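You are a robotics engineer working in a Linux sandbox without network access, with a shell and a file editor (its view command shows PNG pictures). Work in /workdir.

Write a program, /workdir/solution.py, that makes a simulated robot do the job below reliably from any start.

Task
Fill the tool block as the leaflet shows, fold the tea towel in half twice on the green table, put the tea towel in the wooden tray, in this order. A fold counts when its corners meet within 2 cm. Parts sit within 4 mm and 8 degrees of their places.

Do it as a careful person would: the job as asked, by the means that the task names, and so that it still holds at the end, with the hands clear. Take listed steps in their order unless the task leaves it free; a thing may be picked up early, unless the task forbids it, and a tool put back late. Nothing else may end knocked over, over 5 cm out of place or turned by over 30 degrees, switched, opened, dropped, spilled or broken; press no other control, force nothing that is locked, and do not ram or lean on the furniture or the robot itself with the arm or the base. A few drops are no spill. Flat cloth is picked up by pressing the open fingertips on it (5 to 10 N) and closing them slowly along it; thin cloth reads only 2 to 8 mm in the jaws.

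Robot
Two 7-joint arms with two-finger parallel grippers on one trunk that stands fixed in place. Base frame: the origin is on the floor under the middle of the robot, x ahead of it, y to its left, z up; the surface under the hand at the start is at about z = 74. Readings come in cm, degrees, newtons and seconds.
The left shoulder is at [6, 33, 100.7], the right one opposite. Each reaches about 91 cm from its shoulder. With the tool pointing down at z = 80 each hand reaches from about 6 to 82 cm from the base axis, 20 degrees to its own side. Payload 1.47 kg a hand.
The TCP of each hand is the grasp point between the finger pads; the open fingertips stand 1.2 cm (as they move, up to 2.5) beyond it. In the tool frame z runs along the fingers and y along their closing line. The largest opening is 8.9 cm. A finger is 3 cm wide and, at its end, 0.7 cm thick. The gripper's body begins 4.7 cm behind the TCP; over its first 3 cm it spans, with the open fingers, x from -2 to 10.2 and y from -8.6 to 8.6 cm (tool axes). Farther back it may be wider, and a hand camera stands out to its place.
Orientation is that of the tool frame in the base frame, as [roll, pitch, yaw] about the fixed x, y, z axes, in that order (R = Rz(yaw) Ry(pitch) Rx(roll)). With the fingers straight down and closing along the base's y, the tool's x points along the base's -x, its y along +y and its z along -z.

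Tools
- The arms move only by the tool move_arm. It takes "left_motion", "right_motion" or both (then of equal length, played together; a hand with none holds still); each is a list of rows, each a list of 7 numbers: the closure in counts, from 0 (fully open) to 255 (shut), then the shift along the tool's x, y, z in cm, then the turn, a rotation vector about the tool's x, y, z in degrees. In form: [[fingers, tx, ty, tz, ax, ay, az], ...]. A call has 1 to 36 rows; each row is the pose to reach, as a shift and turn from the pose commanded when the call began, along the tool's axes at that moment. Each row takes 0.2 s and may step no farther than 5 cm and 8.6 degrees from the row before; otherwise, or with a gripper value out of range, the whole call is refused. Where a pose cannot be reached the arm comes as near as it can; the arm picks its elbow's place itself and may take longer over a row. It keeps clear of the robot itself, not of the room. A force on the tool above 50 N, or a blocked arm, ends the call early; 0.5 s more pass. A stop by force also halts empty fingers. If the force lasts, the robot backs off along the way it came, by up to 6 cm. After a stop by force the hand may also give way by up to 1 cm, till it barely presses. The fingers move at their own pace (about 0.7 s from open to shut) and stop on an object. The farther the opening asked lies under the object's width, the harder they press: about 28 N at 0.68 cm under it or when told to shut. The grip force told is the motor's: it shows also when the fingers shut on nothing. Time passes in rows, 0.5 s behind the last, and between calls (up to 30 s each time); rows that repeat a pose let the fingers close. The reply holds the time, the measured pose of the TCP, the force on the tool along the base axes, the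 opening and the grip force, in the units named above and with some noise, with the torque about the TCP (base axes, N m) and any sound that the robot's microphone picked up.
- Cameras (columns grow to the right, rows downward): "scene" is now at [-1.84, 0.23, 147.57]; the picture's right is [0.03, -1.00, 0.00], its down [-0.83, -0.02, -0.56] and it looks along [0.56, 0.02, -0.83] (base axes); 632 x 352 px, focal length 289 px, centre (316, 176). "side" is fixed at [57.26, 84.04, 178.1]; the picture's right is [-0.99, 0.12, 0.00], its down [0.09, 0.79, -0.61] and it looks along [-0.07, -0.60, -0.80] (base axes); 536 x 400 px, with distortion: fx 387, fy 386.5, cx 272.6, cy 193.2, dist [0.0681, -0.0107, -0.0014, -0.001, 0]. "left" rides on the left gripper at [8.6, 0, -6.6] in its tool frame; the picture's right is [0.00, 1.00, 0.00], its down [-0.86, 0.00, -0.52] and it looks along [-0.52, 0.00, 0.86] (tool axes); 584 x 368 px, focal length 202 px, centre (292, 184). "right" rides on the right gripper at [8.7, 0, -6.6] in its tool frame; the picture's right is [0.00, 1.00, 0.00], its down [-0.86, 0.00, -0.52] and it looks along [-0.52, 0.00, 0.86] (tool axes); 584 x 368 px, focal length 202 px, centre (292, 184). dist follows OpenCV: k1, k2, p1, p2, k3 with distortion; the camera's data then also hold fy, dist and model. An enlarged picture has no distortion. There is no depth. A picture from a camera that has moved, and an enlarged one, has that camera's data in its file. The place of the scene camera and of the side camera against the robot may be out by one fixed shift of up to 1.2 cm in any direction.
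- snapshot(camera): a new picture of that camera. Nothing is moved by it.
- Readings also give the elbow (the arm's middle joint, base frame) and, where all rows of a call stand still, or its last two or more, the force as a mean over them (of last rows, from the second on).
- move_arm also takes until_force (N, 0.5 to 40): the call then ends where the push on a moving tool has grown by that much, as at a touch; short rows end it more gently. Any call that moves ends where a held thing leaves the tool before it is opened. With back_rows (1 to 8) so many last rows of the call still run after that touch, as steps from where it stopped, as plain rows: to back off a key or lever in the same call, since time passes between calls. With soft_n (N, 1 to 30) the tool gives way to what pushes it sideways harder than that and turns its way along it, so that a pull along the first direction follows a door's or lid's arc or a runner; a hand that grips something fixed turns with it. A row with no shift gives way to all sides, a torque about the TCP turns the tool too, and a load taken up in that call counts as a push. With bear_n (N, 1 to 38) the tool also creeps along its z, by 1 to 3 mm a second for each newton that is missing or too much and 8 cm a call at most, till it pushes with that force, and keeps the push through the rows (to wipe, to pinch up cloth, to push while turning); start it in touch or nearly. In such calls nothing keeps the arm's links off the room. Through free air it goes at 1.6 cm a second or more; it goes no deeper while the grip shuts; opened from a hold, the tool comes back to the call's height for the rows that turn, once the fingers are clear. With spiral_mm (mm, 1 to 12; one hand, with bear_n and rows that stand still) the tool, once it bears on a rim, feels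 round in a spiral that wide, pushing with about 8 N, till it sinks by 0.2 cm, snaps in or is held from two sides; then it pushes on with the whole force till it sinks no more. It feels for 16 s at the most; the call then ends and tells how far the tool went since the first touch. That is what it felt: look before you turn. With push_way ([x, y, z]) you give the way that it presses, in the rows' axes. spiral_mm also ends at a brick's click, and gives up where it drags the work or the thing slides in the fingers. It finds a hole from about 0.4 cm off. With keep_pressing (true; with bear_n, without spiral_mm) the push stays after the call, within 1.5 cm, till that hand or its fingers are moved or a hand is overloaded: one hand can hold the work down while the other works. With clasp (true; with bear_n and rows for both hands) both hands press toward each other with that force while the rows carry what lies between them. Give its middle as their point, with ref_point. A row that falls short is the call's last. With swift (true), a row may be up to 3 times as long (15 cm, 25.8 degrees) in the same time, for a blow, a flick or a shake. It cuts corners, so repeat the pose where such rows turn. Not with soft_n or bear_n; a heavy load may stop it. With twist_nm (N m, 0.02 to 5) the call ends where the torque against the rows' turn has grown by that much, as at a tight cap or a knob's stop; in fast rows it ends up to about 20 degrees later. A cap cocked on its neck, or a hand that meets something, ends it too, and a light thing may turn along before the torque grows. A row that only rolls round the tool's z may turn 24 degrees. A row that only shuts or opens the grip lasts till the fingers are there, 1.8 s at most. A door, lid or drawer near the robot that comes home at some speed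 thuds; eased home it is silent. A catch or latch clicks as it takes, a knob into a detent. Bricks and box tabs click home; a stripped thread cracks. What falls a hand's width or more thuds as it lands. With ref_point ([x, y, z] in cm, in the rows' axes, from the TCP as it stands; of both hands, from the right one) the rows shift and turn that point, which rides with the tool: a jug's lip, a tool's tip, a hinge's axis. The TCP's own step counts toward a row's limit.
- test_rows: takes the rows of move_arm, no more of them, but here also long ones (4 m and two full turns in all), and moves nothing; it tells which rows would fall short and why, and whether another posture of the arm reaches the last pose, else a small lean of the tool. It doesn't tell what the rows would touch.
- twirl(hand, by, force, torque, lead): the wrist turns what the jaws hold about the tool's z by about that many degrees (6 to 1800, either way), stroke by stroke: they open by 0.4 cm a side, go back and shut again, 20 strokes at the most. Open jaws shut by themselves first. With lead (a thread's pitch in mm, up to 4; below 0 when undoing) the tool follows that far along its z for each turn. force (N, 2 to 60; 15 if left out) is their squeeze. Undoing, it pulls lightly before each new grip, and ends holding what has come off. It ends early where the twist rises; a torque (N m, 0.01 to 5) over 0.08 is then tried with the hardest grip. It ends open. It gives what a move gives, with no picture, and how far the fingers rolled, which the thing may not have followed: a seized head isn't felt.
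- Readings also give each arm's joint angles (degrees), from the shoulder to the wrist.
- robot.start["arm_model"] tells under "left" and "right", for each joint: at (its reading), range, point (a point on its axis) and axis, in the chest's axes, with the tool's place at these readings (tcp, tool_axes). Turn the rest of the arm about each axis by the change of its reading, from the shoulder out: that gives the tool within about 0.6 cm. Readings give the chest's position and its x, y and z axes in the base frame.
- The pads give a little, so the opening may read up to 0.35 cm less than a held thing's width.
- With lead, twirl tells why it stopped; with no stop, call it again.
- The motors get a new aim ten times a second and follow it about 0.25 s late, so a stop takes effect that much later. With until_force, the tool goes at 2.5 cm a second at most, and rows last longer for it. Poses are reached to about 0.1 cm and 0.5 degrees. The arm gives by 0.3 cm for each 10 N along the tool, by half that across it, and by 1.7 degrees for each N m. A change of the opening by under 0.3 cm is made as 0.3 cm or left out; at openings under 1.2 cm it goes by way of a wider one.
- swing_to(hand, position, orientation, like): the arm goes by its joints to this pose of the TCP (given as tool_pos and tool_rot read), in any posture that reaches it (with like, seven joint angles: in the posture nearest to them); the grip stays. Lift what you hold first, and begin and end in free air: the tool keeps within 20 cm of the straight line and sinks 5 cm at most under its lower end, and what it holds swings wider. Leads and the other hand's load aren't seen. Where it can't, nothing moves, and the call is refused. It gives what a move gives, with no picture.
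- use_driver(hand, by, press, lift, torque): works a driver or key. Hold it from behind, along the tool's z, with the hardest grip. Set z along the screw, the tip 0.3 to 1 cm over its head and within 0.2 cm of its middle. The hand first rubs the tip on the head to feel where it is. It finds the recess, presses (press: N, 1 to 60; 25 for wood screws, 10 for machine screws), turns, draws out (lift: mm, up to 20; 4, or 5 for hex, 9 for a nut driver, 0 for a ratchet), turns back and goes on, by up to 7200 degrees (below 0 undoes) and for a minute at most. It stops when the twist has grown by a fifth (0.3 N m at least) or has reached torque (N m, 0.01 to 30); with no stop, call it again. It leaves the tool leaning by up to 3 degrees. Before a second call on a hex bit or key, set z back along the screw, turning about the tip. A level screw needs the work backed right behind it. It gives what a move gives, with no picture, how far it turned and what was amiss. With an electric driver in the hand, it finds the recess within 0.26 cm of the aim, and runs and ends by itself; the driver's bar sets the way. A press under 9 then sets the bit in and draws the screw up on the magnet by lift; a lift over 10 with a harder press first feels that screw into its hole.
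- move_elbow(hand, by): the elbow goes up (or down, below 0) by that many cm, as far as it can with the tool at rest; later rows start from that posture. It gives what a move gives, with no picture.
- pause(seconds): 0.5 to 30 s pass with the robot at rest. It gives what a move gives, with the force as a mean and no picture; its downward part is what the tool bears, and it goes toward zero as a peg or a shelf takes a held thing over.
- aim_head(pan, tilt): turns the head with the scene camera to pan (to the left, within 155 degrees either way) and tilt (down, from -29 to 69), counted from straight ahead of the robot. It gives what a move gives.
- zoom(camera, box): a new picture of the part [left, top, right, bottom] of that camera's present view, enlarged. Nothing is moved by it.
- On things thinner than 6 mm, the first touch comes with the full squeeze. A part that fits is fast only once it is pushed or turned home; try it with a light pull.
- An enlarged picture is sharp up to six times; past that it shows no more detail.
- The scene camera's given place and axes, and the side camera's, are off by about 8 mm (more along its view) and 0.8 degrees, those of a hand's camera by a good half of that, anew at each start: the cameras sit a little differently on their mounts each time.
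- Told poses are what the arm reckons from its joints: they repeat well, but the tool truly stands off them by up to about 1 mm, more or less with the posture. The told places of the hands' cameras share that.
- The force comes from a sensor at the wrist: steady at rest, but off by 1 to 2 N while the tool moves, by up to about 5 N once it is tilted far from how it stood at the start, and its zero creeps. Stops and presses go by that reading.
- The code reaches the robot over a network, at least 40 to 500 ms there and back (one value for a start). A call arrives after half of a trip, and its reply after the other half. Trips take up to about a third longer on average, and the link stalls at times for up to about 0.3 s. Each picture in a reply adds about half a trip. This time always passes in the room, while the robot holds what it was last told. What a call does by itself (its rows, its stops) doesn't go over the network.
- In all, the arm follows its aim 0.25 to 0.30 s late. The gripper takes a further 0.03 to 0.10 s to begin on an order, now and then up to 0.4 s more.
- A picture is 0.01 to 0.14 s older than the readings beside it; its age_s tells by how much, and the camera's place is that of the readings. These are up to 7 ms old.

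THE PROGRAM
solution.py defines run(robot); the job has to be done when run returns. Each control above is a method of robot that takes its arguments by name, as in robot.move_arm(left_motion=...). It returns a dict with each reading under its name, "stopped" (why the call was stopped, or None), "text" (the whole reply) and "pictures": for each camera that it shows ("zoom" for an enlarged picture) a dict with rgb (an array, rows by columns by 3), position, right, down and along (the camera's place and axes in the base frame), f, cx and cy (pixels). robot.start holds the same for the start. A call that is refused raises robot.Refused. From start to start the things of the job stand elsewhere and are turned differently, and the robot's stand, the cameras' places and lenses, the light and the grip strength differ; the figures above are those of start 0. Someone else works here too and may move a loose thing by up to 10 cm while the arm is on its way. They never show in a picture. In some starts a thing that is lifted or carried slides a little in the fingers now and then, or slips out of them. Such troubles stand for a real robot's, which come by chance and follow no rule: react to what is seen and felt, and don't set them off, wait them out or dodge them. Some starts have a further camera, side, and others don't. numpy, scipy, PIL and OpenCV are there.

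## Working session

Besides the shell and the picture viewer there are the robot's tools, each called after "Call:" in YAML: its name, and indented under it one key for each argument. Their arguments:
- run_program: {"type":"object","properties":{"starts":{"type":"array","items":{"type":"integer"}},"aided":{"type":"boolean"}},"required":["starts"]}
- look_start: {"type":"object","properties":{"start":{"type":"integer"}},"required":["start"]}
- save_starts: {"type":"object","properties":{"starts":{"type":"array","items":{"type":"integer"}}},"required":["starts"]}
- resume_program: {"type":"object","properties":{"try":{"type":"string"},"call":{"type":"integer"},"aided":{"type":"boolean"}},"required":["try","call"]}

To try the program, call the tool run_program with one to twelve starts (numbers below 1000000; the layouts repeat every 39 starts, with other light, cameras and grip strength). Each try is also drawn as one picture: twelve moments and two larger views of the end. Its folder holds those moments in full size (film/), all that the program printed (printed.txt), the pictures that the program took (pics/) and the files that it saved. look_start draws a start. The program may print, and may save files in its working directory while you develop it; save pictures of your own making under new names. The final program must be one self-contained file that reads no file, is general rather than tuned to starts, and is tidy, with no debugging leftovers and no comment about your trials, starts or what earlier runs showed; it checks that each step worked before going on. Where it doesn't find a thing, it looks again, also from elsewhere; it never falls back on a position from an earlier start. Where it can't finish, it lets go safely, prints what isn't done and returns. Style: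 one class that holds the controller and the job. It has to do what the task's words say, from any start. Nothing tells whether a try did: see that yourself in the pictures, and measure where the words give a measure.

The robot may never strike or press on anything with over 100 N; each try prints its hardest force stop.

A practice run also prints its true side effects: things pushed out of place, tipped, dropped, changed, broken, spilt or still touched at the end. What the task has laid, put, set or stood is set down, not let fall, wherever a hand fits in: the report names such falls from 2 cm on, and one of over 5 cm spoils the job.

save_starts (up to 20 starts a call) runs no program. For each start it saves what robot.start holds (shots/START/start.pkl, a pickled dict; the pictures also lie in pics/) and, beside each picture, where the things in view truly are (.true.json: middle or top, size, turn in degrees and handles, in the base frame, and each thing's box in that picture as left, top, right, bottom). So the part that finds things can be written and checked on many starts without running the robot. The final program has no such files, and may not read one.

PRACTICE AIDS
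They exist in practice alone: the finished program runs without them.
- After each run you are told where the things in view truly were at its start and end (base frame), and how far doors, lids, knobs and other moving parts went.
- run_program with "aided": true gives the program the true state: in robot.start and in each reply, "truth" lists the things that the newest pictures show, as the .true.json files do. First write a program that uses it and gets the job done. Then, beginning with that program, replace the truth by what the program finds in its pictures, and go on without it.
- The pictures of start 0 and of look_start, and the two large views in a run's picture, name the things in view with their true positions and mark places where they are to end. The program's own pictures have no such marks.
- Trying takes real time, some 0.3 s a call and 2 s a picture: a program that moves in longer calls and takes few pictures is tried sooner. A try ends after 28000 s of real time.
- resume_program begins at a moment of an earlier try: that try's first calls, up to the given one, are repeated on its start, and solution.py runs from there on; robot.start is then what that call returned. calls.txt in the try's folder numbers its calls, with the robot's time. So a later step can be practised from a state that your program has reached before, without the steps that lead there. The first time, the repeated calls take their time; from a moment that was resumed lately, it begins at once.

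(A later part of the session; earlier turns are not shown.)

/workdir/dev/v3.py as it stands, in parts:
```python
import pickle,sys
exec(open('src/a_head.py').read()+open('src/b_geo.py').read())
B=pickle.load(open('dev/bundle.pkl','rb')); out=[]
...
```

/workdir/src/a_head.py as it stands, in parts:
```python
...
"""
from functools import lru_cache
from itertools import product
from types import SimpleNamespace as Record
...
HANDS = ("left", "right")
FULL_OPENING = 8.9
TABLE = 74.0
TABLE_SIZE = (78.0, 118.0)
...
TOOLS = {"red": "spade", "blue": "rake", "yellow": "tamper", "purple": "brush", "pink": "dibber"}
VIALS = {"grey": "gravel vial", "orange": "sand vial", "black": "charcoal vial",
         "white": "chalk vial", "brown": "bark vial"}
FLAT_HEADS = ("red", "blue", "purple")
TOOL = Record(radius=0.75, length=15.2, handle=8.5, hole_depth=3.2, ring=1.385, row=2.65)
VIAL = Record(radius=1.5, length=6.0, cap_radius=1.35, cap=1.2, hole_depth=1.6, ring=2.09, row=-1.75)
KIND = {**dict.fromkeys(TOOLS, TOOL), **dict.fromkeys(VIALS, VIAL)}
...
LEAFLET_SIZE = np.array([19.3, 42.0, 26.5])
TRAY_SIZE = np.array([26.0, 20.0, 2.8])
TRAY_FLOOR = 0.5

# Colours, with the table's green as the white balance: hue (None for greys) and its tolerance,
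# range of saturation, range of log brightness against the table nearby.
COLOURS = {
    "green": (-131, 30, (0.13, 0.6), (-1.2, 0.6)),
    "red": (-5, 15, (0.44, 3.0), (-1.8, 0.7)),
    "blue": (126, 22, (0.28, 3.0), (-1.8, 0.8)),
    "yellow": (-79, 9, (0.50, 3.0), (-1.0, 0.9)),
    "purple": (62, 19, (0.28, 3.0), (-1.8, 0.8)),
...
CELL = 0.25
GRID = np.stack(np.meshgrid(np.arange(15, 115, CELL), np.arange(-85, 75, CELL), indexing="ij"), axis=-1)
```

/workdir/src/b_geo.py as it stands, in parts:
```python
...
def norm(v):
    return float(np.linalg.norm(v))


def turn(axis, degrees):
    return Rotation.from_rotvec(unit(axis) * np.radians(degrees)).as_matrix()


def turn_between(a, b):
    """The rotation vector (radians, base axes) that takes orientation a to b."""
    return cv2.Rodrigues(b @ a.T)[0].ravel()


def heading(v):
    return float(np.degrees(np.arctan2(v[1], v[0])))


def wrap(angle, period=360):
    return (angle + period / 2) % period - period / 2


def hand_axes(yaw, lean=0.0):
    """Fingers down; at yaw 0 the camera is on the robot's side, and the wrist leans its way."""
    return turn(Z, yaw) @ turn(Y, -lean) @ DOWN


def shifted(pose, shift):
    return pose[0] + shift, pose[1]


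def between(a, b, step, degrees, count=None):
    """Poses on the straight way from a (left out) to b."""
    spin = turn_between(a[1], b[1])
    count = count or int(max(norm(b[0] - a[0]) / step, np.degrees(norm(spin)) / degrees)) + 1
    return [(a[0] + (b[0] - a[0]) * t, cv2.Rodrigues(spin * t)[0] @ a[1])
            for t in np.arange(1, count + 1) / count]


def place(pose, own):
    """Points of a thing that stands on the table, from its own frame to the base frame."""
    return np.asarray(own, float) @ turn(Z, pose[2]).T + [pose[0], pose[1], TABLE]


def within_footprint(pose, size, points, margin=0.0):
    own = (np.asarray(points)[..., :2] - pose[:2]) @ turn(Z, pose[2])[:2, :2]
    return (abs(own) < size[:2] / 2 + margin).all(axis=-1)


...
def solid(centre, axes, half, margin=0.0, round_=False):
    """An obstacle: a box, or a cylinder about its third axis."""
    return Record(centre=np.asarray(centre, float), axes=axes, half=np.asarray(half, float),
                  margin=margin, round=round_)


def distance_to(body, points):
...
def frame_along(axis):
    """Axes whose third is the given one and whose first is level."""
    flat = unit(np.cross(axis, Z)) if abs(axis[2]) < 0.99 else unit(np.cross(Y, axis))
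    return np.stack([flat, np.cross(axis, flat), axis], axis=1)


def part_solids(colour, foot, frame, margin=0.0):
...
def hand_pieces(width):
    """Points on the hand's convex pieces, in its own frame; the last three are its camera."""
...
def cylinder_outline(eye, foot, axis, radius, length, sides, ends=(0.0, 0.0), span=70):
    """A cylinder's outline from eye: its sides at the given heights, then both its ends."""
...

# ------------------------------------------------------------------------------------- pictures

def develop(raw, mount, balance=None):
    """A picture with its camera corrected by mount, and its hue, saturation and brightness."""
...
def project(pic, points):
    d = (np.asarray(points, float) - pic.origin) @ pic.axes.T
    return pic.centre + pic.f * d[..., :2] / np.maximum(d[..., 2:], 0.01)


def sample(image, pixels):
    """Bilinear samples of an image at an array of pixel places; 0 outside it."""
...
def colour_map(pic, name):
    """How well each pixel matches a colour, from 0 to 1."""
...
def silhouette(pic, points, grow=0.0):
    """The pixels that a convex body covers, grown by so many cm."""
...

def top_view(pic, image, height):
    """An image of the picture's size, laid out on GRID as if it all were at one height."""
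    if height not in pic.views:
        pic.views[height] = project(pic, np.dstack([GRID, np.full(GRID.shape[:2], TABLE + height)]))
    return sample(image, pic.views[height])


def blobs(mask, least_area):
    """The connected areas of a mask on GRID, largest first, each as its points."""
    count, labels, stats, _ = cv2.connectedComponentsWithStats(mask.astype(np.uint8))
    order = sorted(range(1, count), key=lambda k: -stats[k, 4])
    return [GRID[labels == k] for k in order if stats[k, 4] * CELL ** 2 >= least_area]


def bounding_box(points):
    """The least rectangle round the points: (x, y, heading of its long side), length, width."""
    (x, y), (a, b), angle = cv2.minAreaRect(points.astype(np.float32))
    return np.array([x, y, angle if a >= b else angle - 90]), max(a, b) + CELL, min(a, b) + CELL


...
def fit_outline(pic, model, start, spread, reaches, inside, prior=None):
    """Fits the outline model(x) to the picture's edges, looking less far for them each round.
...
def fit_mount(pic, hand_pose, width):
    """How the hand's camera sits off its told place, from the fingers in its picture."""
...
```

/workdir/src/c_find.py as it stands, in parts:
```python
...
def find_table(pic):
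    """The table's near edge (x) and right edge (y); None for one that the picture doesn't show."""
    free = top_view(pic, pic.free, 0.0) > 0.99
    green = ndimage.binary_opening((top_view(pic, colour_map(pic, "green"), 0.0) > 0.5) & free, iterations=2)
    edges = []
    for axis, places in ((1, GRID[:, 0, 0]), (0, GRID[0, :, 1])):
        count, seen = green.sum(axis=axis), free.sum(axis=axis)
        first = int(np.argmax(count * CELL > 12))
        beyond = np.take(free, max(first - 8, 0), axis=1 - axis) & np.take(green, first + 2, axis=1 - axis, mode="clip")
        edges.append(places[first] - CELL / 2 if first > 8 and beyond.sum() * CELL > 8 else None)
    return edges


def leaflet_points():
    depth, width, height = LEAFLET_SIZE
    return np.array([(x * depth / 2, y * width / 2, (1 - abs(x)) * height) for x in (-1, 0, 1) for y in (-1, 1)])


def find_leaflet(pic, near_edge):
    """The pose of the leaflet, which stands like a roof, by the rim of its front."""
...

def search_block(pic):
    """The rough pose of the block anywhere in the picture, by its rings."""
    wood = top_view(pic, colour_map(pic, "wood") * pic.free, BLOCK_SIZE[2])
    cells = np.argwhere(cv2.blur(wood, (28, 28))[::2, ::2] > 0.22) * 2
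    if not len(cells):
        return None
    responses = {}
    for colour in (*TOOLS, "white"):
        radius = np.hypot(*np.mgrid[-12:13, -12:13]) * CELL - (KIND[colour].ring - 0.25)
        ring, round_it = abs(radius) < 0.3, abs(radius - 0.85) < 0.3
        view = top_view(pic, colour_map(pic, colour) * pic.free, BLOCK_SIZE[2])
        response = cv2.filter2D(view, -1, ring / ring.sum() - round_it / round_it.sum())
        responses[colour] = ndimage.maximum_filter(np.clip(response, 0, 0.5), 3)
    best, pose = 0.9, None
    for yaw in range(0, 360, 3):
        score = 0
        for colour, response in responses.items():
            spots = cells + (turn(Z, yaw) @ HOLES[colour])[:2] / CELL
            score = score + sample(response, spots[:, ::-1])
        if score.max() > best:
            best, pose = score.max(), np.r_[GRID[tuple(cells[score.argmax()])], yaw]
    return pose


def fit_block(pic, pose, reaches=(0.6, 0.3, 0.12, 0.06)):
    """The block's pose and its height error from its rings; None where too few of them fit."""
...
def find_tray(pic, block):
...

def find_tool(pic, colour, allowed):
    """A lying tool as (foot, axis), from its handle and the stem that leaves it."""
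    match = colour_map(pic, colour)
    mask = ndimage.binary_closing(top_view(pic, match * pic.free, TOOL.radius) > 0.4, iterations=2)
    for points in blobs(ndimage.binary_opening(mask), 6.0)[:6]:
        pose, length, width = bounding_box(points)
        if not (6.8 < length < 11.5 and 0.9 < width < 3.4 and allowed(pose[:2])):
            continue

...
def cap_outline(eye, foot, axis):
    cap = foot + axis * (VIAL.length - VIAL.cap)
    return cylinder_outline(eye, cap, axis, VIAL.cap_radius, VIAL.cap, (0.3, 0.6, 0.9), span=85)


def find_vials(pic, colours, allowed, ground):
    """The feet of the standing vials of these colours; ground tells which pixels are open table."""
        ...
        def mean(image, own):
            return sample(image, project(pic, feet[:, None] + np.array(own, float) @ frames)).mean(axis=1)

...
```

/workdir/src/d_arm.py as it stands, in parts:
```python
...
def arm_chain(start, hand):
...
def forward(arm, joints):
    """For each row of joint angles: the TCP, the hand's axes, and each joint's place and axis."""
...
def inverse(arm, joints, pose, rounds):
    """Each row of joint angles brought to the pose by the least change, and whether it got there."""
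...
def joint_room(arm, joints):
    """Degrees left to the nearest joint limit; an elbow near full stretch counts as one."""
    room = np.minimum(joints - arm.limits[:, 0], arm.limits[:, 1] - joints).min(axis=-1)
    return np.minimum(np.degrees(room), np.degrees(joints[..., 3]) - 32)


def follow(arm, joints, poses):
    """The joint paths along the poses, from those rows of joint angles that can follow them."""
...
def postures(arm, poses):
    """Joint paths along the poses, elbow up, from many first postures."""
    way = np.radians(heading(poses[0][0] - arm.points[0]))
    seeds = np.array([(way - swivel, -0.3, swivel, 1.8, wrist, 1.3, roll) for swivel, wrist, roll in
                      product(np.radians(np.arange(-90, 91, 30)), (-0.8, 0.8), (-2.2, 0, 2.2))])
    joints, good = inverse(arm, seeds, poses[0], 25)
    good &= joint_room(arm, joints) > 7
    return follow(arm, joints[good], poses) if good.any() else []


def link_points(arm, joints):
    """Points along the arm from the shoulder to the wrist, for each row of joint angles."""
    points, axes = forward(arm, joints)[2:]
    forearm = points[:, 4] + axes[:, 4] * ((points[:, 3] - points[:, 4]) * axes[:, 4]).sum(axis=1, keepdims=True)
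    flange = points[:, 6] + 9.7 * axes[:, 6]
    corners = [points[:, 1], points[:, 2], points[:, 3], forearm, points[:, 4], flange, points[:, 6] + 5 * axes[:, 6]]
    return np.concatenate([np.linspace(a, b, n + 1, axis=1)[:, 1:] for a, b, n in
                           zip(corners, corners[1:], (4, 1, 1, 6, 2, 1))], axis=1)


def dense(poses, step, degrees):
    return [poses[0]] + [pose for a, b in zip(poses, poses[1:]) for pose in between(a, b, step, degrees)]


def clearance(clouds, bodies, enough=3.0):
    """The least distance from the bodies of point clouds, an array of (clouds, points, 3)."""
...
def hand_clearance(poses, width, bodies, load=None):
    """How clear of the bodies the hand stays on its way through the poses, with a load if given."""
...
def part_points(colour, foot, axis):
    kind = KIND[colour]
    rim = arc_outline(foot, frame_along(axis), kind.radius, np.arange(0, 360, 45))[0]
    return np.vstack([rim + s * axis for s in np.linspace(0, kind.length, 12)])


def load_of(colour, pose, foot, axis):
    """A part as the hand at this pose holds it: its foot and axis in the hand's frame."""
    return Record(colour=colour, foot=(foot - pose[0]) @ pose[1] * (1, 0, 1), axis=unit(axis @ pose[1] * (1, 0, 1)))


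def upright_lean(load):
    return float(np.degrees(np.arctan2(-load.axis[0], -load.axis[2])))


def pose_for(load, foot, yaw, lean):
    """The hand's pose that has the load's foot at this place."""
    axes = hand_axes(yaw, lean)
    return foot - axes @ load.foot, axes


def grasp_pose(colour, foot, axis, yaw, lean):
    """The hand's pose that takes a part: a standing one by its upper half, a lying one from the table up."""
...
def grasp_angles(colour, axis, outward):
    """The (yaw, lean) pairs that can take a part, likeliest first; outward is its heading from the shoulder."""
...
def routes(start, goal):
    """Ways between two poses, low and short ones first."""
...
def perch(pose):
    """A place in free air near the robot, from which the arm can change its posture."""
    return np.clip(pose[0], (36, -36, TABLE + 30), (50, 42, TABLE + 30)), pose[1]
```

```bash
cd /workdir && python - <<'E'
p='src/d_arm.py'; s=open(p).read()
s=s.replace('way = np.radians(heading(poses[0][0] - arm.points[0]))','way = -arm.side * np.radians(heading(poses[0][0] - arm.points[0]))')
s=s.replace('''    points, axes = forward(arm, joints)[2:]
''','''    _, rotation, points, axes = forward(arm, joints)
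''').replace('''    flange = points[:, 6] + 9.7 * axes[:, 6]
    corners = [points[:, 1], points[:, 2], points[:, 3], forearm, points[:, 4], flange, points[:, 6] + 5 * axes[:, 6]]
''','''    wrist = [points[:, 6] - back * rotation[:, :, 2] for back in (9.7, 5.0)]
    corners = [points[:, 1], points[:, 2], points[:, 3], forearm, points[:, 4], *wrist]
''')
open(p,'w').write(s)
E
cat > src/e_job.py <<'E'


# -------------------------------------------------------------------------------------- the job

class Job:
    """The controller of both arms, what they have seen on the table, and the steps of the job.

    A step that finds that it didn't work raises RuntimeError; the job then looks and tries anew.
    """

    def __init__(self, robot):
        self.robot, self.reading = robot, robot.start
        self.arms = {hand: arm_chain(robot.start, hand) for hand in HANDS}
        self.opening = {hand: self.width(hand) for hand in HANDS}
        self.mount = {hand: np.zeros(6) for hand in HANDS}
        self.balance = dict.fromkeys(HANDS)
        self.load = dict.fromkeys(HANDS)
        self.seen = {}
        self.seated = set()
        self.failures = dict.fromkeys(KIND, 0)

    # ---------------------------------------------------------------------- readings and motion

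    def pose(self, hand):
        axes = Rotation.from_euler("xyz", self.reading[f"{hand}_tool_rot"], degrees=True).as_matrix()
        return np.array(self.reading[f"{hand}_tool_pos"]), axes

    def joints(self, hand):
        return np.radians([self.reading[f"{hand}_joint angles"]])

    def width(self, hand):
        return self.reading[f"{hand}_width"]

    def send(self, paths, **options):
        """One call of move_arm, with a row for each pose of the hands' paths."""
        motions = {}
        for hand, path in paths.items():
            position, axes = self.pose(hand)
            openings = np.broadcast_to(self.opening[hand], len(path))
            motions[f"{hand}_motion"] = [
                [round(255 * (1 - min(opening / FULL_OPENING, 1))), *((p - position) @ axes).tolist(),
                 *np.degrees(turn_between(axes, r) @ axes).tolist()] for (p, r), opening in zip(path, openings)]
            self.opening[hand] = float(openings[-1])
        self.reading = self.robot.move_arm(**motions, **options)
        return self.reading["stopped"]

    def move(self, hand, poses, step=4.0, **options):
        """Goes through the poses in straight lines; gives the reason if it was stopped."""
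        path = [self.pose(hand)]
        for pose in poses:
            if norm(pose[0] - path[-1][0]) > 0.02 or norm(turn_between(path[-1][1], pose[1])) > 0.002:
                path += between(path[-1], pose, step, 6.5) + [pose]
        for first in range(1, len(path), 22):
            rows = path[first:first + 22]
            if self.send({hand: rows + rows[-1:]}, **options):
                return self.reading["stopped"]
        return None

    def go(self, hand, poses, step=4.0, **options):
        """A move that has to get there."""
        stopped = self.move(hand, poses, step, **options)
        position, axes = self.pose(hand)
        if stopped or norm(position - poses[-1][0]) > 0.7 or norm(turn_between(axes, poses[-1][1])) > 0.05:
            raise RuntimeError(f"the {hand} hand didn't get through ({stopped or 'it fell short'})")

    def set_opening(self, hand, opening):
        if abs(opening - self.opening[hand]) > 0.01:
            self.opening[hand] = opening
            self.send({hand: [self.pose(hand)]})

    def obstacles(self, hand, without=()):
        """What this hand has to keep clear of."""
        bodies = [solid((60, 0, TABLE - 20), np.eye(3), (200, 200, 20), -0.3)]
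        if "near edge" in self.seen:
            bodies.append(solid((self.where("near edge") + TABLE_SIZE[0] + 20, 0, 120), np.eye(3), (20, 200, 80)))
        if "right edge" in self.seen:
            bodies.append(solid((60, self.where("right edge") - 20, 120), np.eye(3), (200, 20, 80), 1.0))
        for name, size, margin in (("block", BLOCK_SIZE, 0.0), ("tray", TRAY_SIZE, 1.0)):
            if name in self.seen and name not in without:
                pose = self.where(name)
                bodies.append(solid(place(pose, Z * size[2] / 2), turn(Z, pose[2]), size / 2, margin))
        if "leaflet" in self.seen:
            pose, (depth, width, height) = self.where("leaflet"), LEAFLET_SIZE
            for side in (-1, 1):
                axes = turn(Z, pose[2]) @ turn(Y, -side * np.degrees(np.arctan2(depth / 2, height)))
                half = (0.1, width / 2 + 0.7, np.hypot(depth / 2, height) / 2)
                bodies.append(solid(place(pose, (side * depth / 4, 0, height / 2)), axes, half, 0.7))
        for colour in KIND.keys() - set(without):
            if colour in self.seated:
                bodies += part_solids(colour, self.seat(colour), turn(Z, self.where("block")[2]))
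            elif colour in self.seen:
                foot, axis = self.where(colour)
                bodies += part_solids(colour, foot, frame_along(axis), 0.1)
        other = OTHER[hand]
        position, axes = self.pose(other)
        bodies.append(solid(position + axes @ (3, 0, -8), axes, (8, 8.6, 10.5), 2.0))
        links = link_points(self.arms[other], self.joints(other))[0]
        return bodies + [solid(point, np.eye(3), (0, 0, 0), LINK_RADIUS + 2) for point in links[2:]]

    def path_is_safe(self, hand, path, bodies):
        """Whether the arm's links stay clear along a joint path, or at least come no nearer."""
        links = link_points(self.arms[hand], path)
        needed = min(LINK_RADIUS, clearance(links[:1], bodies, LINK_RADIUS) - 0.3)
        return clearance(links, bodies, LINK_RADIUS) >= needed

    def best_posture(self, hand, poses, bodies):
        """The joint angles at the first pose from which the arm follows the others best, or None."""
        arm = self.arms[hand]

        def merit(path):
            links = link_points(arm, path)
            return (min(joint_room(arm, path).min(), 25) + links[:, 4, 2].min()
                    - 3 * abs(path[0] - self.joints(hand)).max())

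        for path in sorted(postures(arm, poses), key=merit, reverse=True):
            if clearance(link_points(arm, path), bodies, LINK_RADIUS) >= LINK_RADIUS:
                return path[0]
        return None

    def free_routes(self, hand, start, goal, bodies):
        width, load = self.width(hand), self.load[hand]
        needed = min(1.2, *(hand_clearance([pose], width, bodies, load) - 0.15 for pose in (start, goal)))
        for route in routes(start, goal):
            ends = [[start, route[0]], route[-2:]]
            if (hand_clearance(route[:-1], width, bodies, load) >= (max(needed, 0.8) if route[0][0][2] > min(start[0][2], goal[0][2]) else needed)
                    and all(hand_clearance(end, width, bodies, load) >= needed for end in ends)):
                yield route

    def route_to(self, hand, goal, then, bodies):
        """A clear route to the goal in the arm's present posture that lets it go on through then."""
        start = self.pose(hand)
        for route in islice(self.free_routes(hand, start, goal, bodies), 5):
            paths = follow(self.arms[hand], self.joints(hand), [start, *route, *then])
            if len(paths) and self.path_is_safe(hand, paths[0], bodies):
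                return route
        return None

    def travel(self, hand, goal, then=()):
        """Takes the hand to the goal through free air, in a posture that can go on through then."""
        bodies = self.obstacles(hand)
        route = self.route_to(hand, goal, then, bodies)
        if route is None:
            self.change_posture(hand, goal, then, bodies)
            route = self.route_to(hand, goal, then, bodies)
        if route is None:
            raise RuntimeError(f"the {hand} hand has no clear way")
        self.go(hand, route, 3.0 if self.load[hand] else 4.5)

    def change_posture(self, hand, goal, then, bodies):
        rest, posture = perch(goal), None
        for route in islice(self.free_routes(hand, rest, goal, bodies), 4):
            posture = self.best_posture(hand, [rest, *route, *then], bodies)
            if posture is not None:
                break
        route = self.route_to(hand, perch(self.pose(hand)), (), bodies)
        if posture is None or route is None:
            raise RuntimeError(f"the {hand} arm has no posture for its way")
        self.go(hand, route, 4.5)
        self.reading = self.robot.swing_to(
            hand=hand, position=rest[0].tolist(), like=np.degrees(posture).tolist(),
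            orientation=Rotation.from_matrix(rest[1]).as_euler("xyz", degrees=True).tolist())
        if self.reading["stopped"]:
            raise RuntimeError(f"the {hand} arm was stopped in its swing ({self.reading['stopped']})")

    def park(self, hand):
        side = self.arms[hand].side
        spot = np.array([34.0, 36.0 * side, TABLE + 30])
        if norm(self.pose(hand)[0] - spot) > 1:
            self.travel(hand, (spot, hand_axes(20 * side)))

    # ----------------------------------------------------------------------------------- looking

    def calibrate(self, hand):
        """Finds how the hand's camera really sits, from the open fingers in its picture."""
        self.set_opening(hand, FULL_OPENING)
        for box in ([117, 130, 467, 350], [92, 110, 492, 362], [0, 0, 584, 368]):
            raw = self.robot.zoom(camera=hand, box=box)["pictures"]["zoom"]
            mount = fit_mount(develop(raw, np.zeros(6), self.balance[hand]), self.pose(hand), self.width(hand))
            if mount is not None:
                self.mount[hand] = mount
                return True
        return False

    def picture(self, hand, raw=None):
        """A picture of the hand's camera, with the robot and the leaflet marked as not free."""
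        raw = raw or self.robot.snapshot(camera=hand)["pictures"][hand]
        pic = develop(raw, self.mount[hand], self.balance[hand])
        self.balance[hand] = pic.balance
        for seen_hand in HANDS:
            position, axes = self.pose(seen_hand)
            pieces = hand_pieces(round(self.width(seen_hand), 1))
            for piece in pieces[:-3] if seen_hand == hand else pieces:
                pic.free *= 1 - silhouette(pic, position + piece @ axes.T, 0.1 if seen_hand == hand else 1.0)
        links = link_points(self.arms[OTHER[hand]], self.joints(OTHER[hand]))[0]
        for ends in zip(links, links[1:]):
            pic.free *= 1 - silhouette(pic, np.array(ends), LINK_RADIUS)
        return pic

    def where(self, name):
        return self.seen[name].place

    def seat(self, colour):
        """Where the part's foot stands when it is home in its hole."""
        return place(self.where("block"), HOLES[colour] - KIND[colour].hole_depth * Z)

    def remember(self, name, found, doubt, moved=False):
        """Keeps a sighting, unless an earlier one, still believed, was much surer."""
        if found is not None and (moved or name not in self.seen or doubt < 1.3 * self.seen[name].doubt):
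            self.seen[name] = Record(place=found, doubt=doubt)

    def without_parts(self, pic, hand):
        """The picture with the seated parts and the hand's load marked as not free."""
        clouds = [part_points(colour, self.seat(colour), Z) for colour in self.seated]
        if self.load[hand]:
            (position, axes), load = self.pose(hand), self.load[hand]
            clouds.append(position + part_points(load.colour, load.foot, load.axis) @ axes.T)
        return covered(pic, clouds, 0.1)

    def note_block(self, pic, hand):
        """Finds the block where it was, else anywhere in the picture; tells whether it did."""
        pose, moved = None, False
        if "block" in self.seen:
            pose = fit_block(self.without_parts(pic, hand), self.where("block"))
        if pose is None:
            pose = search_block(pic)
            pose = None if pose is None else fit_block(pic, pose)
            moved = pose is not None and "block" in self.seen and norm((pose - self.where("block"))[:2]) > 2
        if pose is None or ("leaflet" in self.seen and within_footprint(self.where("leaflet"), LEAFLET_SIZE, pose)):
            return False
        self.remember("block", pose, max(norm(place(pose, Z) - pic.origin), 28), moved)
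        return True

    def open_table(self, points, margin=0.5, towel=True):
        """Which points lie on the table, clear of the block, the tray, the leaflet and the towel."""
        points = np.asarray(points)
        good = np.ones(points.shape[:-1], bool)
        for axis, name in enumerate(("near edge", "right edge")):
            if name in self.seen:
                good &= abs(points[..., axis] - self.where(name) - TABLE_SIZE[axis] / 2) < TABLE_SIZE[axis] / 2 - margin + 2
        sizes = {"block": BLOCK_SIZE, "tray": TRAY_SIZE, "leaflet": LEAFLET_SIZE, "towel": TOWEL_SIZE}
        for name in sizes.keys() & self.seen.keys() - (set() if towel else {"towel"}):
            good &= ~within_footprint(self.where(name)[:3], sizes[name], points, margin)
        return good

    def note_furniture(self, pic, hand):
        for axis, (name, edge) in enumerate(zip(("near edge", "right edge"), find_table(pic))):
            if edge is not None:
                self.remember(name, edge, abs(pic.origin[axis] - edge) + 20)
        if "near edge" in self.seen:
            pose, score = find_leaflet(pic, self.where("near edge"))
            self.remember("leaflet", pose, 1.5 / max(score, 0.01) ** 3, score > 0.65)
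        if "leaflet" in self.seen:
            pic = covered(pic, [place(self.where("leaflet"), leaflet_points())], 0.0)
        self.note_block(pic, hand)
        tray = find_tray(pic, self.where("block") if "block" in self.seen else None)
        if tray is not None:
            self.remember("tray", tray, norm(place(tray, Z) - pic.origin))
        towel = find_towel(pic)
        if towel is not None:
            self.remember("towel", *towel)

    def note_parts(self, pic, anywhere=False):
        """Takes over what the picture shows of the loose parts; gives the colours that it found."""
        def allowed(points):
            return self.open_table(points, -0.3, towel=not anywhere)

        held = {load.colour for load in self.load.values() if load}
        loose = [colour for colour in KIND if colour not in self.seated | held]
        found = {colour: find_tool(pic, colour, allowed) for colour in loose if colour in TOOLS}
        ground = np.ones_like(pic.free) if anywhere else colour_map(pic, "green")
        found.update({colour: (foot, Z) for colour, foot in find_vials(pic, loose, allowed, ground).items()})
        for colour in loose:
            if colour in self.seen and shows_part(pic, colour, *self.where(colour)) is False:
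                del self.seen[colour]
            if found.get(colour):
                self.remember(colour, found[colour], max(norm(found[colour][0] - pic.origin), 25))
        return {colour for colour in found if found[colour] and self.where(colour) is found[colour]}

    def missing(self):
        held = {load.colour for load in self.load.values() if load}
        wanted = ["near edge", "right edge", "leaflet", "block", "tray", "towel", *KIND]
        return [name for name in wanted if name not in self.seen.keys() | self.seated | held]

    def survey(self, least=0):
        """Looks from one place after another, so many at the least, till nothing is missing."""
        for count, (hand, x, y, height, yaw) in enumerate(VIEWPOINTS):
            if count >= least and not self.missing():
                return
            goal = np.array([x, y, TABLE + height]), hand_axes(yaw)
            if self.load[hand]:
                continue
            if abs(self.pose(OTHER[hand])[0][1] - y) < 36:
                self.park(OTHER[hand])
            self.set_opening(hand, 0.0)
            try:
                self.travel(hand, goal)
            except RuntimeError as trouble:
                print(f"Leaving out a viewpoint: {trouble}.")
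            pic = self.picture(hand)
            self.note_furniture(pic, hand)
            self.note_parts(pic, anywhere=count >= 6)

    # ------------------------------------------------------------------------- planning for parts

    def ways_to_hole(self, load):
        """Ways to seat the load: the hand's poses above the hole, at home in it and drawn back."""
        lean, row = upright_lean(load), wrap(self.where("block")[2], 180)
        bodies = self.obstacles("left", [load.colour])
        opening = 2 * KIND[load.colour].radius + KIND[load.colour].release
        for aside in (0, 180) if load.colour in FLAT_HEADS else (0, -10, 10, -20, 20, 180):
            home = pose_for(load, self.seat(load.colour), row + aside, lean)
            way = [shifted(home, (KIND[load.colour].hole_depth + 4.5) * Z), home, shifted(home, -6 * home[1][:, 2])]
            if (hand_clearance(way[:2], 2 * KIND[load.colour].radius, bodies) > 0.05
                    and hand_clearance(way[1:], opening, bodies) > -0.1):
                yield way

    def ways_aside(self, hand, load, origin):
        """Ways to set the load down on a free spot from which the left hand takes it easily."""
        kind, bodies = KIND[load.colour], self.obstacles(hand, [load.colour])
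        spots = np.c_[GRID[::8, ::8].reshape(-1, 2), np.full(GRID[::8, ::8].size // 2, TABLE)]
        reach = np.linalg.norm((spots - self.arms["left"].points[0])[:, :2], axis=1)
        spots = spots[self.open_table(spots, 3.5) & (reach > 28) & (reach < 69) & (np.linalg.norm(spots - origin, axis=1) > 4)]
        room = np.min([distance_to(body, spots + 2 * Z) for body in bodies[1:]], axis=0)
        cost = np.linalg.norm(spots - origin, axis=1) - 4 * np.minimum(room, 7)
        for spot in spots[np.argsort(cost)][room[np.argsort(cost)] > 3.5][:60:3]:
            if kind is VIAL:
                foot, axis, lean = spot, Z, upright_lean(load)
                yaws = heading(spot - self.arms[hand].points[0]) + np.array([0, -30, 30, -70, 70])
            else:
                foot, axis = spot + Z * kind.radius - 6 * Y, Y
                lean = wrap(upright_lean(load) - 90, 180)
                yaws = [90 - 2 * heading(hand_axes(0, lean) @ load.axis) / 2]
                if not self.open_table([foot, foot + kind.length * axis], 1.5).all():
                    continue
            if next(self.takings("left", load.colour, foot, axis, self.ways_to_hole), None) is None:
                continue
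            for yaw in yaws:
                home = pose_for(load, foot, yaw, lean)
                way = [shifted(home, 3 * Z), home, shifted(home, kind.hover * Z)]
                if hand_clearance(way, 2 * kind.radius + 1.5, bodies[1:]) > 0.6:
                    yield way

    def takings(self, hand, colour, foot, axis, ways):
        """Grasps of a part, roomiest first, each with the poses that go on through one of ways(load)."""
        kind, bodies, shoulder = KIND[colour], self.obstacles(hand, [colour]), self.arms[hand].points[0]
        grasps, onward = [], {}
        for rank, (yaw, lean) in enumerate(grasp_angles(colour, axis, heading(foot - shoulder))):
            pose = grasp_pose(colour, foot, axis, yaw, lean)
            if norm(pose[0] - 24.7 * pose[1][:, 2] - shoulder) < 72:
                grasps.append((rank, lean, pose))
        for spare, needed in ((1.9, 0.7), (1.3, 0.3), (0.8, 0.0)):
            for _, lean, pose in grasps:
                hover, opening = shifted(pose, kind.hover * Z), 2 * kind.radius + spare
                if lean in onward and not onward[lean] or hand_clearance([hover, pose], opening, bodies[1:]) < needed:
                    continue
                load = load_of(colour, pose, foot, axis)
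                if lean not in onward:
                    onward[lean] = list(islice(ways(load), 3))
                for way in onward[lean]:
                    yield Record(hand=hand, colour=colour, opening=opening, poses=[hover, pose, hover, *way])

    def plan(self, colour, aside=False):
        """A way to take the part and seat it, or else to set it aside; None if there is none."""
        foot, axis = self.where(colour)
        hands = sorted(HANDS, key=lambda hand: norm(foot - self.arms[hand].points[0]) - 12 * (hand == "left"))
        for hand in hands if aside else ["left"]:
            bodies = [body for body in self.obstacles(hand, [colour]) if body.margin < 2]
            ways = partial(self.ways_aside, hand, origin=foot) if aside else self.ways_to_hole
            for plan in islice(self.takings(hand, colour, foot, axis, ways), 40):
                if self.best_posture(hand, plan.poses, bodies) is not None:
                    plan.aside = aside
                    return plan
        return None
E
```

```text
(no output)
```

```bash
cd /workdir && python - <<'E'
p='src/a_head.py'; s=open(p).read()
s=s.replace('from functools import lru_cache\nfrom itertools import product','from functools import lru_cache, partial\nfrom itertools import islice, product')
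s=s.replace('''FULL_OPENING = 8.9
''','''OTHER = {"left": "right", "right": "left"}
FULL_OPENING = 8.9
LINK_RADIUS = 7.0
''')
s=s.replace('ring=1.385, row=2.65)','ring=1.385, row=2.65,\n              hover=5.0, release=1.3)').replace('ring=2.09, row=-1.75)','ring=2.09, row=-1.75,\n              hover=5.5, release=0.55)')
s=s.replace('''TRAY_FLOOR = 0.5
''','''TRAY_FLOOR = 0.5
TOWEL_SIZE = np.array([40.3, 28.1])

# Places from which a hand looks over the table: x, y, height above the table and yaw.
VIEWPOINTS = (("left", 42, 32, 28, 0), ("right", 38, -28, 32, 0), ("left", 56, 8, 26, 0),
              ("right", 56, -16, 26, 0), ("left", 36, 4, 34, 0), ("left", 56, 46, 26, 0),
              ("right", 54, -36, 26, -30), ("right", 66, -8, 24, 0), ("left", 40, 20, 24, 90),
              ("right", 42, -8, 24, -90), ("left", 44, 40, 24, 170), ("right", 44, -20, 24, -170))
''')
open(p,'w').write(s)

p='src/b_geo.py'; s=open(p).read()
s=s.replace('''def top_view(pic''','''def covered(pic, clouds, grow):
    """The same picture, with what convex bodies hide in it marked as not free."""
    free = pic.free.copy()
    for points in clouds:
        free *= 1 - silhouette(pic, points, grow)
    return Record(**{**vars(pic), "free": free})


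def top_view(pic''')
open(p,'w').write(s)

p='src/c_find.py'; s=open(p).read()
s=s.replace('def search_block(pic):','def search_block(pic, allowed):').replace('''> 0.22) * 2
''','''> 0.22) * 2
    cells = cells[allowed(GRID[tuple(cells.T)])]
''')
s=s.replace('''def find_tool(''','''def towel_points(pic, allowed, height=0.1):
    """The cells of GRID that the towel covers, known by its pale ground and red stripes."""
    stripes = top_view(pic, colour_map(pic, "stripe") * pic.free, height)
    cloth = (top_view(pic, colour_map(pic, "paper") * pic.free, height) + stripes > 0.5) & allowed(GRID)
    cloth = ndimage.binary_opening(ndimage.binary_fill_holes(ndimage.binary_closing(cloth)), iterations=7)
    for points in blobs(cloth, 150):
        cells = tuple(np.round((points - GRID[0, 0]) / CELL).astype(int).T)
        if 0.06 < stripes[cells].mean() < 0.7:
            return points
    return None


def find_towel(pic, allowed):
    """The pose of the open towel, and how far what is seen of it falls short of its size."""
    points = towel_points(pic, allowed)
    if points is None:
        return None, 0
    pose, *size = bounding_box(points)
    return pose, 1 + abs(size - TOWEL_SIZE).sum()


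def find_tool(''')
s+='''

def shows_bare_table(pic, colour, foot, axis):
    """Whether the picture plainly shows the table where the part should be."""
    heights = (2, 4, 6) if KIND[colour] is TOOL else (4.9, 5.4, 5.9)
    pixels = project(pic, foot + np.outer(heights, axis))
    return sample(colour_map(pic, "green") * pic.free, pixels).min() > 0.7 and norm(foot - pic.origin) < 55


def part_outline(eye, colour, foot, axis):
    if KIND[colour] is TOOL:
        return cylinder_outline(eye, foot, axis, TOOL.radius, TOOL.handle, np.linspace(0.4, 8, 20))
    filling = cylinder_outline(eye, foot + 0.2 * axis, axis, 1.3, 3.0, np.linspace(0.3, 2.7, 6))[:, :-15]
    return np.concatenate([filling, cap_outline(eye, foot, axis)], axis=1)


def fit_part(pic, colour, foot, axis, axes, spread):
    """The foot and axis of a part near the given ones, and the share of its outline that fits.

    The part may be shifted along the three axes and turned about the second, by about spread.
    """
    pivot = 6.8 if KIND[colour] is TOOL else 4.2
    match = colour_map(pic, colour)
    if KIND[colour] is VIAL:
        match = np.maximum(match, 0.5 * (1 - colour_map(pic, "green")))

    def pose(x):
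        turned = turn(axes[:, 1], x[3]) @ axis
        return foot + axes @ x[:3] + pivot * (axis - turned), turned

    x, found = fit_outline(pic, lambda x: part_outline(pic.origin, colour, *pose(x)), np.zeros(4), spread,
                           (0.5, 0.25, 0.12, 0.06), lambda pixels: sample(match, pixels))
    return (*pose(x), found.mean())
'''
open(p,'w').write(s)

p='src/e_job.py'; s=open(p).read()
s=s.replace('''            pose = search_block(pic)
''','''            pose = search_block(pic, partial(self.before_leaflet, pic))
''').replace('''        if pose is None or ("leaflet" in self.seen and within_footprint(self.where("leaflet"), LEAFLET_SIZE, pose)):
''','''        if pose is None:
''')
s=s.replace('''    def open_table(''','''    def before_leaflet(self, pic, points):
        """Which points on the table the leaflet doesn't hide in this picture."""
        points = np.asarray(points)[..., :2]
        if "leaflet" not in self.seen or not points.size:
            return np.ones(points.shape[:-1], bool)
        pose = self.where("leaflet")
        hidden = silhouette(pic, place(pose, leaflet_points()), 0.5).astype(np.float32)
        pixels = project(pic, np.concatenate([points, np.full_like(points[..., :1], TABLE + 2)], axis=-1))
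        return (sample(hidden, pixels) < 0.5) | ((points - pose[:2]) @ turn(Z, pose[2])[:2, 0] < -LEAFLET_SIZE[0] / 2)

    def open_table(''')
s=s.replace('''        if "leaflet" in self.seen:
            pic = covered(pic, [place(self.where("leaflet"), leaflet_points())], 0.0)
''','').replace('''        towel = find_towel(pic)
        if towel is not None:
            self.remember("towel", *towel)
''','''        self.remember("towel", *find_towel(pic, lambda p: self.before_leaflet(pic, p) & self.open_table(p, 0, False)))
''')
s=s.replace('return self.open_table(points, -0.3, towel=not anywhere)','return self.open_table(points, -0.3, towel=not anywhere) & self.before_leaflet(pic, points)')
s=s.replace('shows_part(pic, colour, *self.where(colour)) is False','shows_bare_table(pic, colour, *self.where(colour))')
s=s.replace('yaws = [90 - 2 * heading(hand_axes(0, lean) @ load.axis) / 2]','yaws = [90 - heading(hand_axes(0, lean) @ load.axis)]')
s=s.replace('''        for rank, (yaw, lean) in enumerate(grasp_angles(colour, axis, heading(foot - shoulder))):''','''        for yaw, lean in grasp_angles(colour, axis, heading(foot - shoulder)):''').replace('grasps.append((rank, lean, pose))','grasps.append((yaw, lean, pose))').replace('for _, lean, pose in grasps','for yaw, lean, pose in grasps').replace('colour=colour, opening=opening, poses=[hover, pose, hover, *way])','colour=colour, yaw=yaw, lean=lean, opening=opening,\n                                 poses=[hover, pose, hover, *way])')
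s+='''
    # -------------------------------------------------------------------------- filling the block

    def make_room(self, hand, poses):
        """Parks the other hand if it is anywhere near these poses."""
        other = self.pose(OTHER[hand])[0]
        if min(norm((pose[0] - other)[:2]) for pose in dense([self.pose(hand), *poses], 5, 180)) < 42:
            self.park(OTHER[hand])

    def pick(self, plan):
        hand, colour, kind = plan.hand, plan.colour, KIND[plan.colour]
        planned_axis = self.where(colour)[1]
        self.make_room(hand, plan.poses)
        self.rise(hand)
        self.set_opening(hand, plan.opening)
        self.travel(hand, plan.poses[0], plan.poses[1:])
        if colour not in self.note_parts(self.picture(hand), colour):
            self.seen.pop(colour, None)
            raise RuntimeError(f"the {NAMES[colour]} isn't where it was seen")
        foot, axis = self.where(colour)
        lying = axis[2] < 0.7
        yaw = plan.yaw + (wrap(heading(axis) - heading(planned_axis)) if lying else 0)
        grasp = grasp_pose(colour, foot, axis, yaw, plan.lean)
        hover = shifted(grasp, kind.hover * Z)
        if (norm(grasp[0] - plan.poses[1][0]) > 1.5 or abs(yaw - plan.yaw) > 8
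                or hand_clearance([hover, grasp], plan.opening, self.obstacles(hand, [colour])[1:]) < 0):
            return
        self.go(hand, [hover])
        self.go(hand, [shifted(grasp, 0.6 * Z * lying)], 0.5, until_force=4)
        if lying:
            self.move(hand, [shifted(grasp, -0.9 * Z)], 0.15, until_force=4)
            self.move(hand, [shifted(self.pose(hand), 0.12 * Z)])
        self.set_opening(hand, 2 * kind.radius + 0.4)
        self.set_opening(hand, 0.0)
        del self.seen[colour]
        if abs(self.width(hand) - 2 * kind.radius) > 0.35:
            self.set_opening(hand, plan.opening)
            raise RuntimeError(f"the fingers didn't close on the {NAMES[colour]}")
        self.load[hand] = load_of(colour, self.pose(hand), foot, axis)
        self.load[hand].aside = plan.aside
        self.go(hand, [shifted(self.pose(hand), 2.5 * Z)], 1.0)

    def rise(self, hand):
        """Lifts a hand that is down among the things straight up."""
        if self.pose(hand)[0][2] < TABLE + 5:
            self.move(hand, [shifted(self.pose(hand), 4 * Z)], 1.0, until_force=8)

    def measure_load(self, pic, hand):
        """Finds how the part sits in the fingers now."""
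        (position, axes), load = self.pose(hand), self.load[hand]
        foot, axis, share = fit_part(pic, load.colour, position + axes @ load.foot, axes @ load.axis,
                                     axes, (0.3, 0.08, 0.3, 3))
        if share > 0.4:
            load.foot, load.axis = (foot - position) @ axes, axis @ axes

    def choose_way(self, hand, ways):
        bodies = [body for body in self.obstacles(hand) if body.margin < 2]
        return next((way for way in islice(ways, 12) if self.best_posture(hand, way, bodies) is not None), None)

    def insert(self, way):
        """Carries the left hand's load over its hole, aims it by sight, sets it in and lets go."""
        hand, load = "left", self.load["left"]
        colour, kind = load.colour, KIND[load.colour]
        aside = heading(way[1][1] @ Y) - 90 - self.where("block")[2]
        self.make_room(hand, way)
        self.travel(hand, way[0], way[1:])
        for _ in range(4):
            pic = self.picture(hand)
            self.measure_load(pic, hand)
            if not self.note_block(pic, hand):
                raise RuntimeError("the block isn't in sight")
            home = pose_for(load, self.seat(colour), self.where("block")[2] + aside, upright_lean(load))
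            above = shifted(home, (kind.hole_depth + 0.7) * Z)
            miss = above[0] - self.pose(hand)[0]
            if norm(miss[:2]) > 2:
                return
            self.go(hand, [shifted(above, max(-miss[2], 0) * Z), above], 1.0, until_force=5)
            if norm(miss) < 0.25:
                break
        self.move(hand, [shifted(home, -0.7 * Z)], 0.3, until_force=5)
        if self.pose(hand)[0][2] > home[0][2] + 0.6:
            self.move(hand, [shifted(above, 1.5 * Z)], 1.0)
            raise RuntimeError(f"the {NAMES[colour]} didn't go into its hole")
        self.let_go(hand, 2 * kind.radius + kind.release)
        self.move(hand, [shifted(self.pose(hand), -6 * home[1][:, 2])], 1.5)
        if not self.is_seated(self.picture(hand), colour):
            raise RuntimeError(f"the {NAMES[colour]} doesn't stand in its hole")
        self.seated.add(colour)

    def let_go(self, hand, opening):
        self.set_opening(hand, opening)
        self.load[hand] = None

    def is_seated(self, pic, colour):
        seat = self.seat(colour)
        foot, axis, share = fit_part(pic, colour, seat, Z, hand_axes(self.where("block")[2]), (0.2, 0.2, 0.5, 1))
        return share > 0.3 and norm(foot - seat) < 0.7

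    def set_aside(self, hand, way):
        load = self.load[hand]
        kind = KIND[load.colour]
        self.make_room(hand, way)
        self.travel(hand, way[0], way[1:])
        self.measure_load(self.picture(hand), hand)
        self.move(hand, [shifted(way[1], -0.8 * Z)], 0.3, until_force=4)
        position, axes = self.pose(hand)
        self.let_go(hand, 2 * kind.radius + 1.5)
        self.remember(load.colour, (position + axes @ load.foot, axes @ load.axis), 40)
        self.go(hand, [shifted((position, axes), kind.hover * Z)], 1.5)

    def deliver(self, hand):
        """Seats the load; where that can't be done from this grasp, sets it down for another."""
        load = self.load[hand]
        way = None if load.aside else self.choose_way(hand, self.ways_to_hole(load))
        if way:
            return self.insert(way)
        position, axes = self.pose(hand)
        way = self.choose_way(hand, self.ways_aside(hand, load, position + axes @ load.foot))
        if way is None:
            raise RuntimeError(f"there is no free spot for the {NAMES[load.colour]}")
        return self.set_aside(hand, way)

    def next_plan(self):
        """The plan for the next part, or for one that stands in its way."""
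        due = [colour for colour in (TOOLS if TOOLS.keys() - self.seated else VIALS) if colour in self.seen]
        due.sort(key=lambda colour: norm(self.where(colour)[0] - self.arms["left"].points[0]))
        near = [colour for colour in KIND if colour in self.seen and colour not in due
                and any(norm(self.where(colour)[0] - self.where(other)[0]) < 12 for other in due)]
        for aside, colours in ((False, due), (True, due + near)):
            for colour in colours:
                plan = self.plan(colour, aside)
                if plan:
                    return plan
        raise RuntimeError("no part that is due can be taken")

    def fill_block(self):
        troubles = 0
        for _ in range(150):
            if len(self.seated) == len(KIND):
                return
            try:
                carrying = [hand for hand in HANDS if self.load[hand]]
                if carrying:
                    self.deliver(carrying[0])
                else:
                    self.survey()
                    self.pick(self.next_plan())
            except (RuntimeError, self.robot.Refused) as trouble:
                print(f"Trying again: {trouble}.")
                troubles += 1
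                if troubles > 20:
                    break
                self.check_loads()
        raise RuntimeError("the block isn't filled")

    def check_loads(self):
        for hand, load in self.load.items():
            if load and self.width(hand) < 2 * KIND[load.colour].radius - 0.6:
                self.load[hand] = None

    def look_round(self):
        for hand in HANDS:
            self.calibrate(hand)
        pictures = {hand: self.picture(hand, self.robot.start["pictures"][hand]) for hand in HANDS}
        for hand, pic in pictures.items():
            self.note_furniture(pic, hand)
        for pic in pictures.values():
            self.note_parts(pic)
        self.survey(4)

    def run(self):
        self.look_round()
        self.fill_block()
'''
s=s.replace('''    def note_parts(self, pic, anywhere=False):
        """Takes over what the picture shows of the loose parts; gives the colours that it found."""
''','''    def note_parts(self, pic, expected=None, anywhere=False):
        """Takes over what the picture shows of the loose parts; gives the colours that it found."""
''')
open(p,'w').write(s)
p='src/a_head.py'; s=open(p).read()
s=s.replace('FLAT_HEADS =','NAMES = {**TOOLS, **VIALS}\nFLAT_HEADS =')
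open(p,'w').write(s)
E
cat > src/z_tail.py <<'E'


def run(robot):
    Job(robot).run()
E
cat > dev/build.py <<'E'
import sys,glob,os
os.chdir('/workdir')
def source(): return ''.join(open(f).read() for f in sorted(glob.glob('src/*.py')))
if __name__=='__main__':
    s=source()
    for extra in sys.argv[1:]: s+='\n\n'+(open(extra).read() if extra.endswith('.py') else extra)
    open('solution.py','w').write(s); compile(s,'solution.py','exec'); print(len(s.splitlines()),'lines')
E
cat > dev/mock.py <<'E'
# kinematic stand-in for the robot with perception replaced by the truth: checks the planner only
import sys,pickle,time,traceback
sys.path.insert(0,'dev'); from build import source
exec(source())
np.set_printoptions(precision=1,suppress=True,linewidth=200)
T=pickle.load(open('dev/truth.pkl','rb'))
LEN={'spade':15.2,'rake':14.2,'tamper':14.2,'brush':14.8,'dibber':15.0}
class Mock:
    class Refused(Exception): pass
    def __init__(s,i):
        s.start=pickle.load(open(f'shots/{i}/start.pkl','rb')); s.A={h:arm_chain(s.start,h) for h in HANDS}
        s.q={h:np.radians([s.start[h+'_joint angles']]) for h in HANDS}; s.w={h:8.88 for h in HANDS}; s.t=0; s.swings=0; s.hold={}
    def read(s):
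        r={'stopped':None}
        for h in HANDS:
            p,R,*_=forward(s.A[h],s.q[h]); r[h+'_tool_pos']=p[0]; r[h+'_tool_rot']=Rotation.from_matrix(R[0]).as_euler('xyz',degrees=True)
            r[h+'_joint angles']=np.degrees(s.q[h][0]); r[h+'_width']=s.w[h]
        return r
    def move_arm(s,until_force=None,**kw):
        for h in HANDS:
            rows=kw.get(h+'_motion')
            if not rows: continue
            assert len(rows)<=36
            p,R,*_=forward(s.A[h],s.q[h]); p,R=p[0],R[0]; last=np.zeros(6)
            for r in rows:
                d=np.array(r[1:])-last; last=np.array(r[1:]); assert norm(d[:3])<=5 and norm(d[3:])<=8.6,(d,)
                P=(p+R@r[1:4],R@Rotation.from_rotvec(r[4:],degrees=True).as_matrix())
                if until_force and s.floor is not None and P[0][2]<s.floor: P=(P[0]*[1,1,0]+Z*s.floor,P[1])
                s.q[h],ok=inverse(s.A[h],s.q[h],P,5); s.t+=.2
                s.w[h]=max(8.9*(1-r[0]/255),s.hold.get(h,0))
        s.t+=.6; return s.read()
    floor=None
    def swing_to(s,hand,position,orientation,like):
        s.q[hand]=np.radians([like]); s.t+=4; s.swings+=1; return s.read()
class J(Job):
    def note_parts(s,*a,**k): return set(KIND)
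    def picture(s,*a): return None
    def note_furniture(s,*a): pass
    def note_block(s,*a): return True
    def measure_load(s,*a): pass
    def is_seated(s,*a): return True
    def calibrate(s,*a): pass
    def pick(s,plan):
        s.robot.floor=plan.poses[1][0][2]-.12; s.robot.hold[plan.hand]=2*KIND[plan.colour].radius
        s.log.append(f"{plan.colour[:3]}{'*'+plan.hand[0] if plan.aside else ''}{plan.lean}/{plan.opening:.1f}"); super().pick(plan)
    def insert(s,way): s.robot.floor=way[1][0][2]; super().insert(way)
    def set_aside(s,h,way): s.robot.floor=way[1][0][2]; super().set_aside(h,way)
    def let_go(s,h,o): s.robot.hold[h]=0; super().let_go(h,o)
def setup(i):
    j=J(Mock(i)); t=T[i]; j.log=[]; tb=t['green table_top']['top']
    j.remember('near edge',tb[0]-39,1); j.remember('right edge',tb[1]-59,1)
    B=t['tool block']; j.remember('block',np.array([*B['centre'][:2],B['yaw'],0]),1)
    W=t['wooden tray_top']; j.remember('tray',np.array([*W['top'][:2],W['yaw']+90]),1)
    j.remember('towel',bounding_box(np.array(t['tea towel']['corners'])[:,:2])[0],1)
    if 'tool block leaflet' in t: L=t['tool block leaflet']; lf=np.array([*L['centre'][:2],L['yaw']+90])
    else:
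        s=j.robot.start; pic=Job.picture(j,'left',s['pictures']['left']); lf=find_leaflet(pic,tb[0]-39)[0]
        if lf is None: lf=find_leaflet(Job.picture(j,'right',s['pictures']['right']),tb[0]-39)[0]
    j.remember('leaflet',lf,1)
    for c,n in TOOLS.items():
        q=t['little '+n]; u=turn(Z,q['yaw']-90)@X; f=q['centre']-u*LEN[n]/2; f[2]=74.75; j.remember(c,(f,u),1)
    for c,n in VIALS.items(): j.remember(c,(np.r_[t[n]['centre'][:2],74],Z),1)
    return j
if __name__=='__main__':
  for i in map(int,sys.argv[1:]):
    j=setup(i); t0=time.time()
    try: j.survey(4); j.fill_block(); res='ok'
    except Exception as e: res='FAIL '+(str(e) if isinstance(e,RuntimeError) else traceback.format_exc()[-900:])
    print(i,res,f'sim {j.robot.t:.0f} cpu {time.time()-t0:.0f} sw {j.robot.swings}',' '.join(j.log),flush=True)
E
export OMP_NUM_THREADS=1 OPENBLAS_NUM_THREADS=1; python dev/mock.py 0 1 2 3 2>&1 | uniq -c | cut -c1-600
```

```text
Still running in the background as job /tmp/bash_jobs.1000/8d163f66b52a (pid 2034).
```

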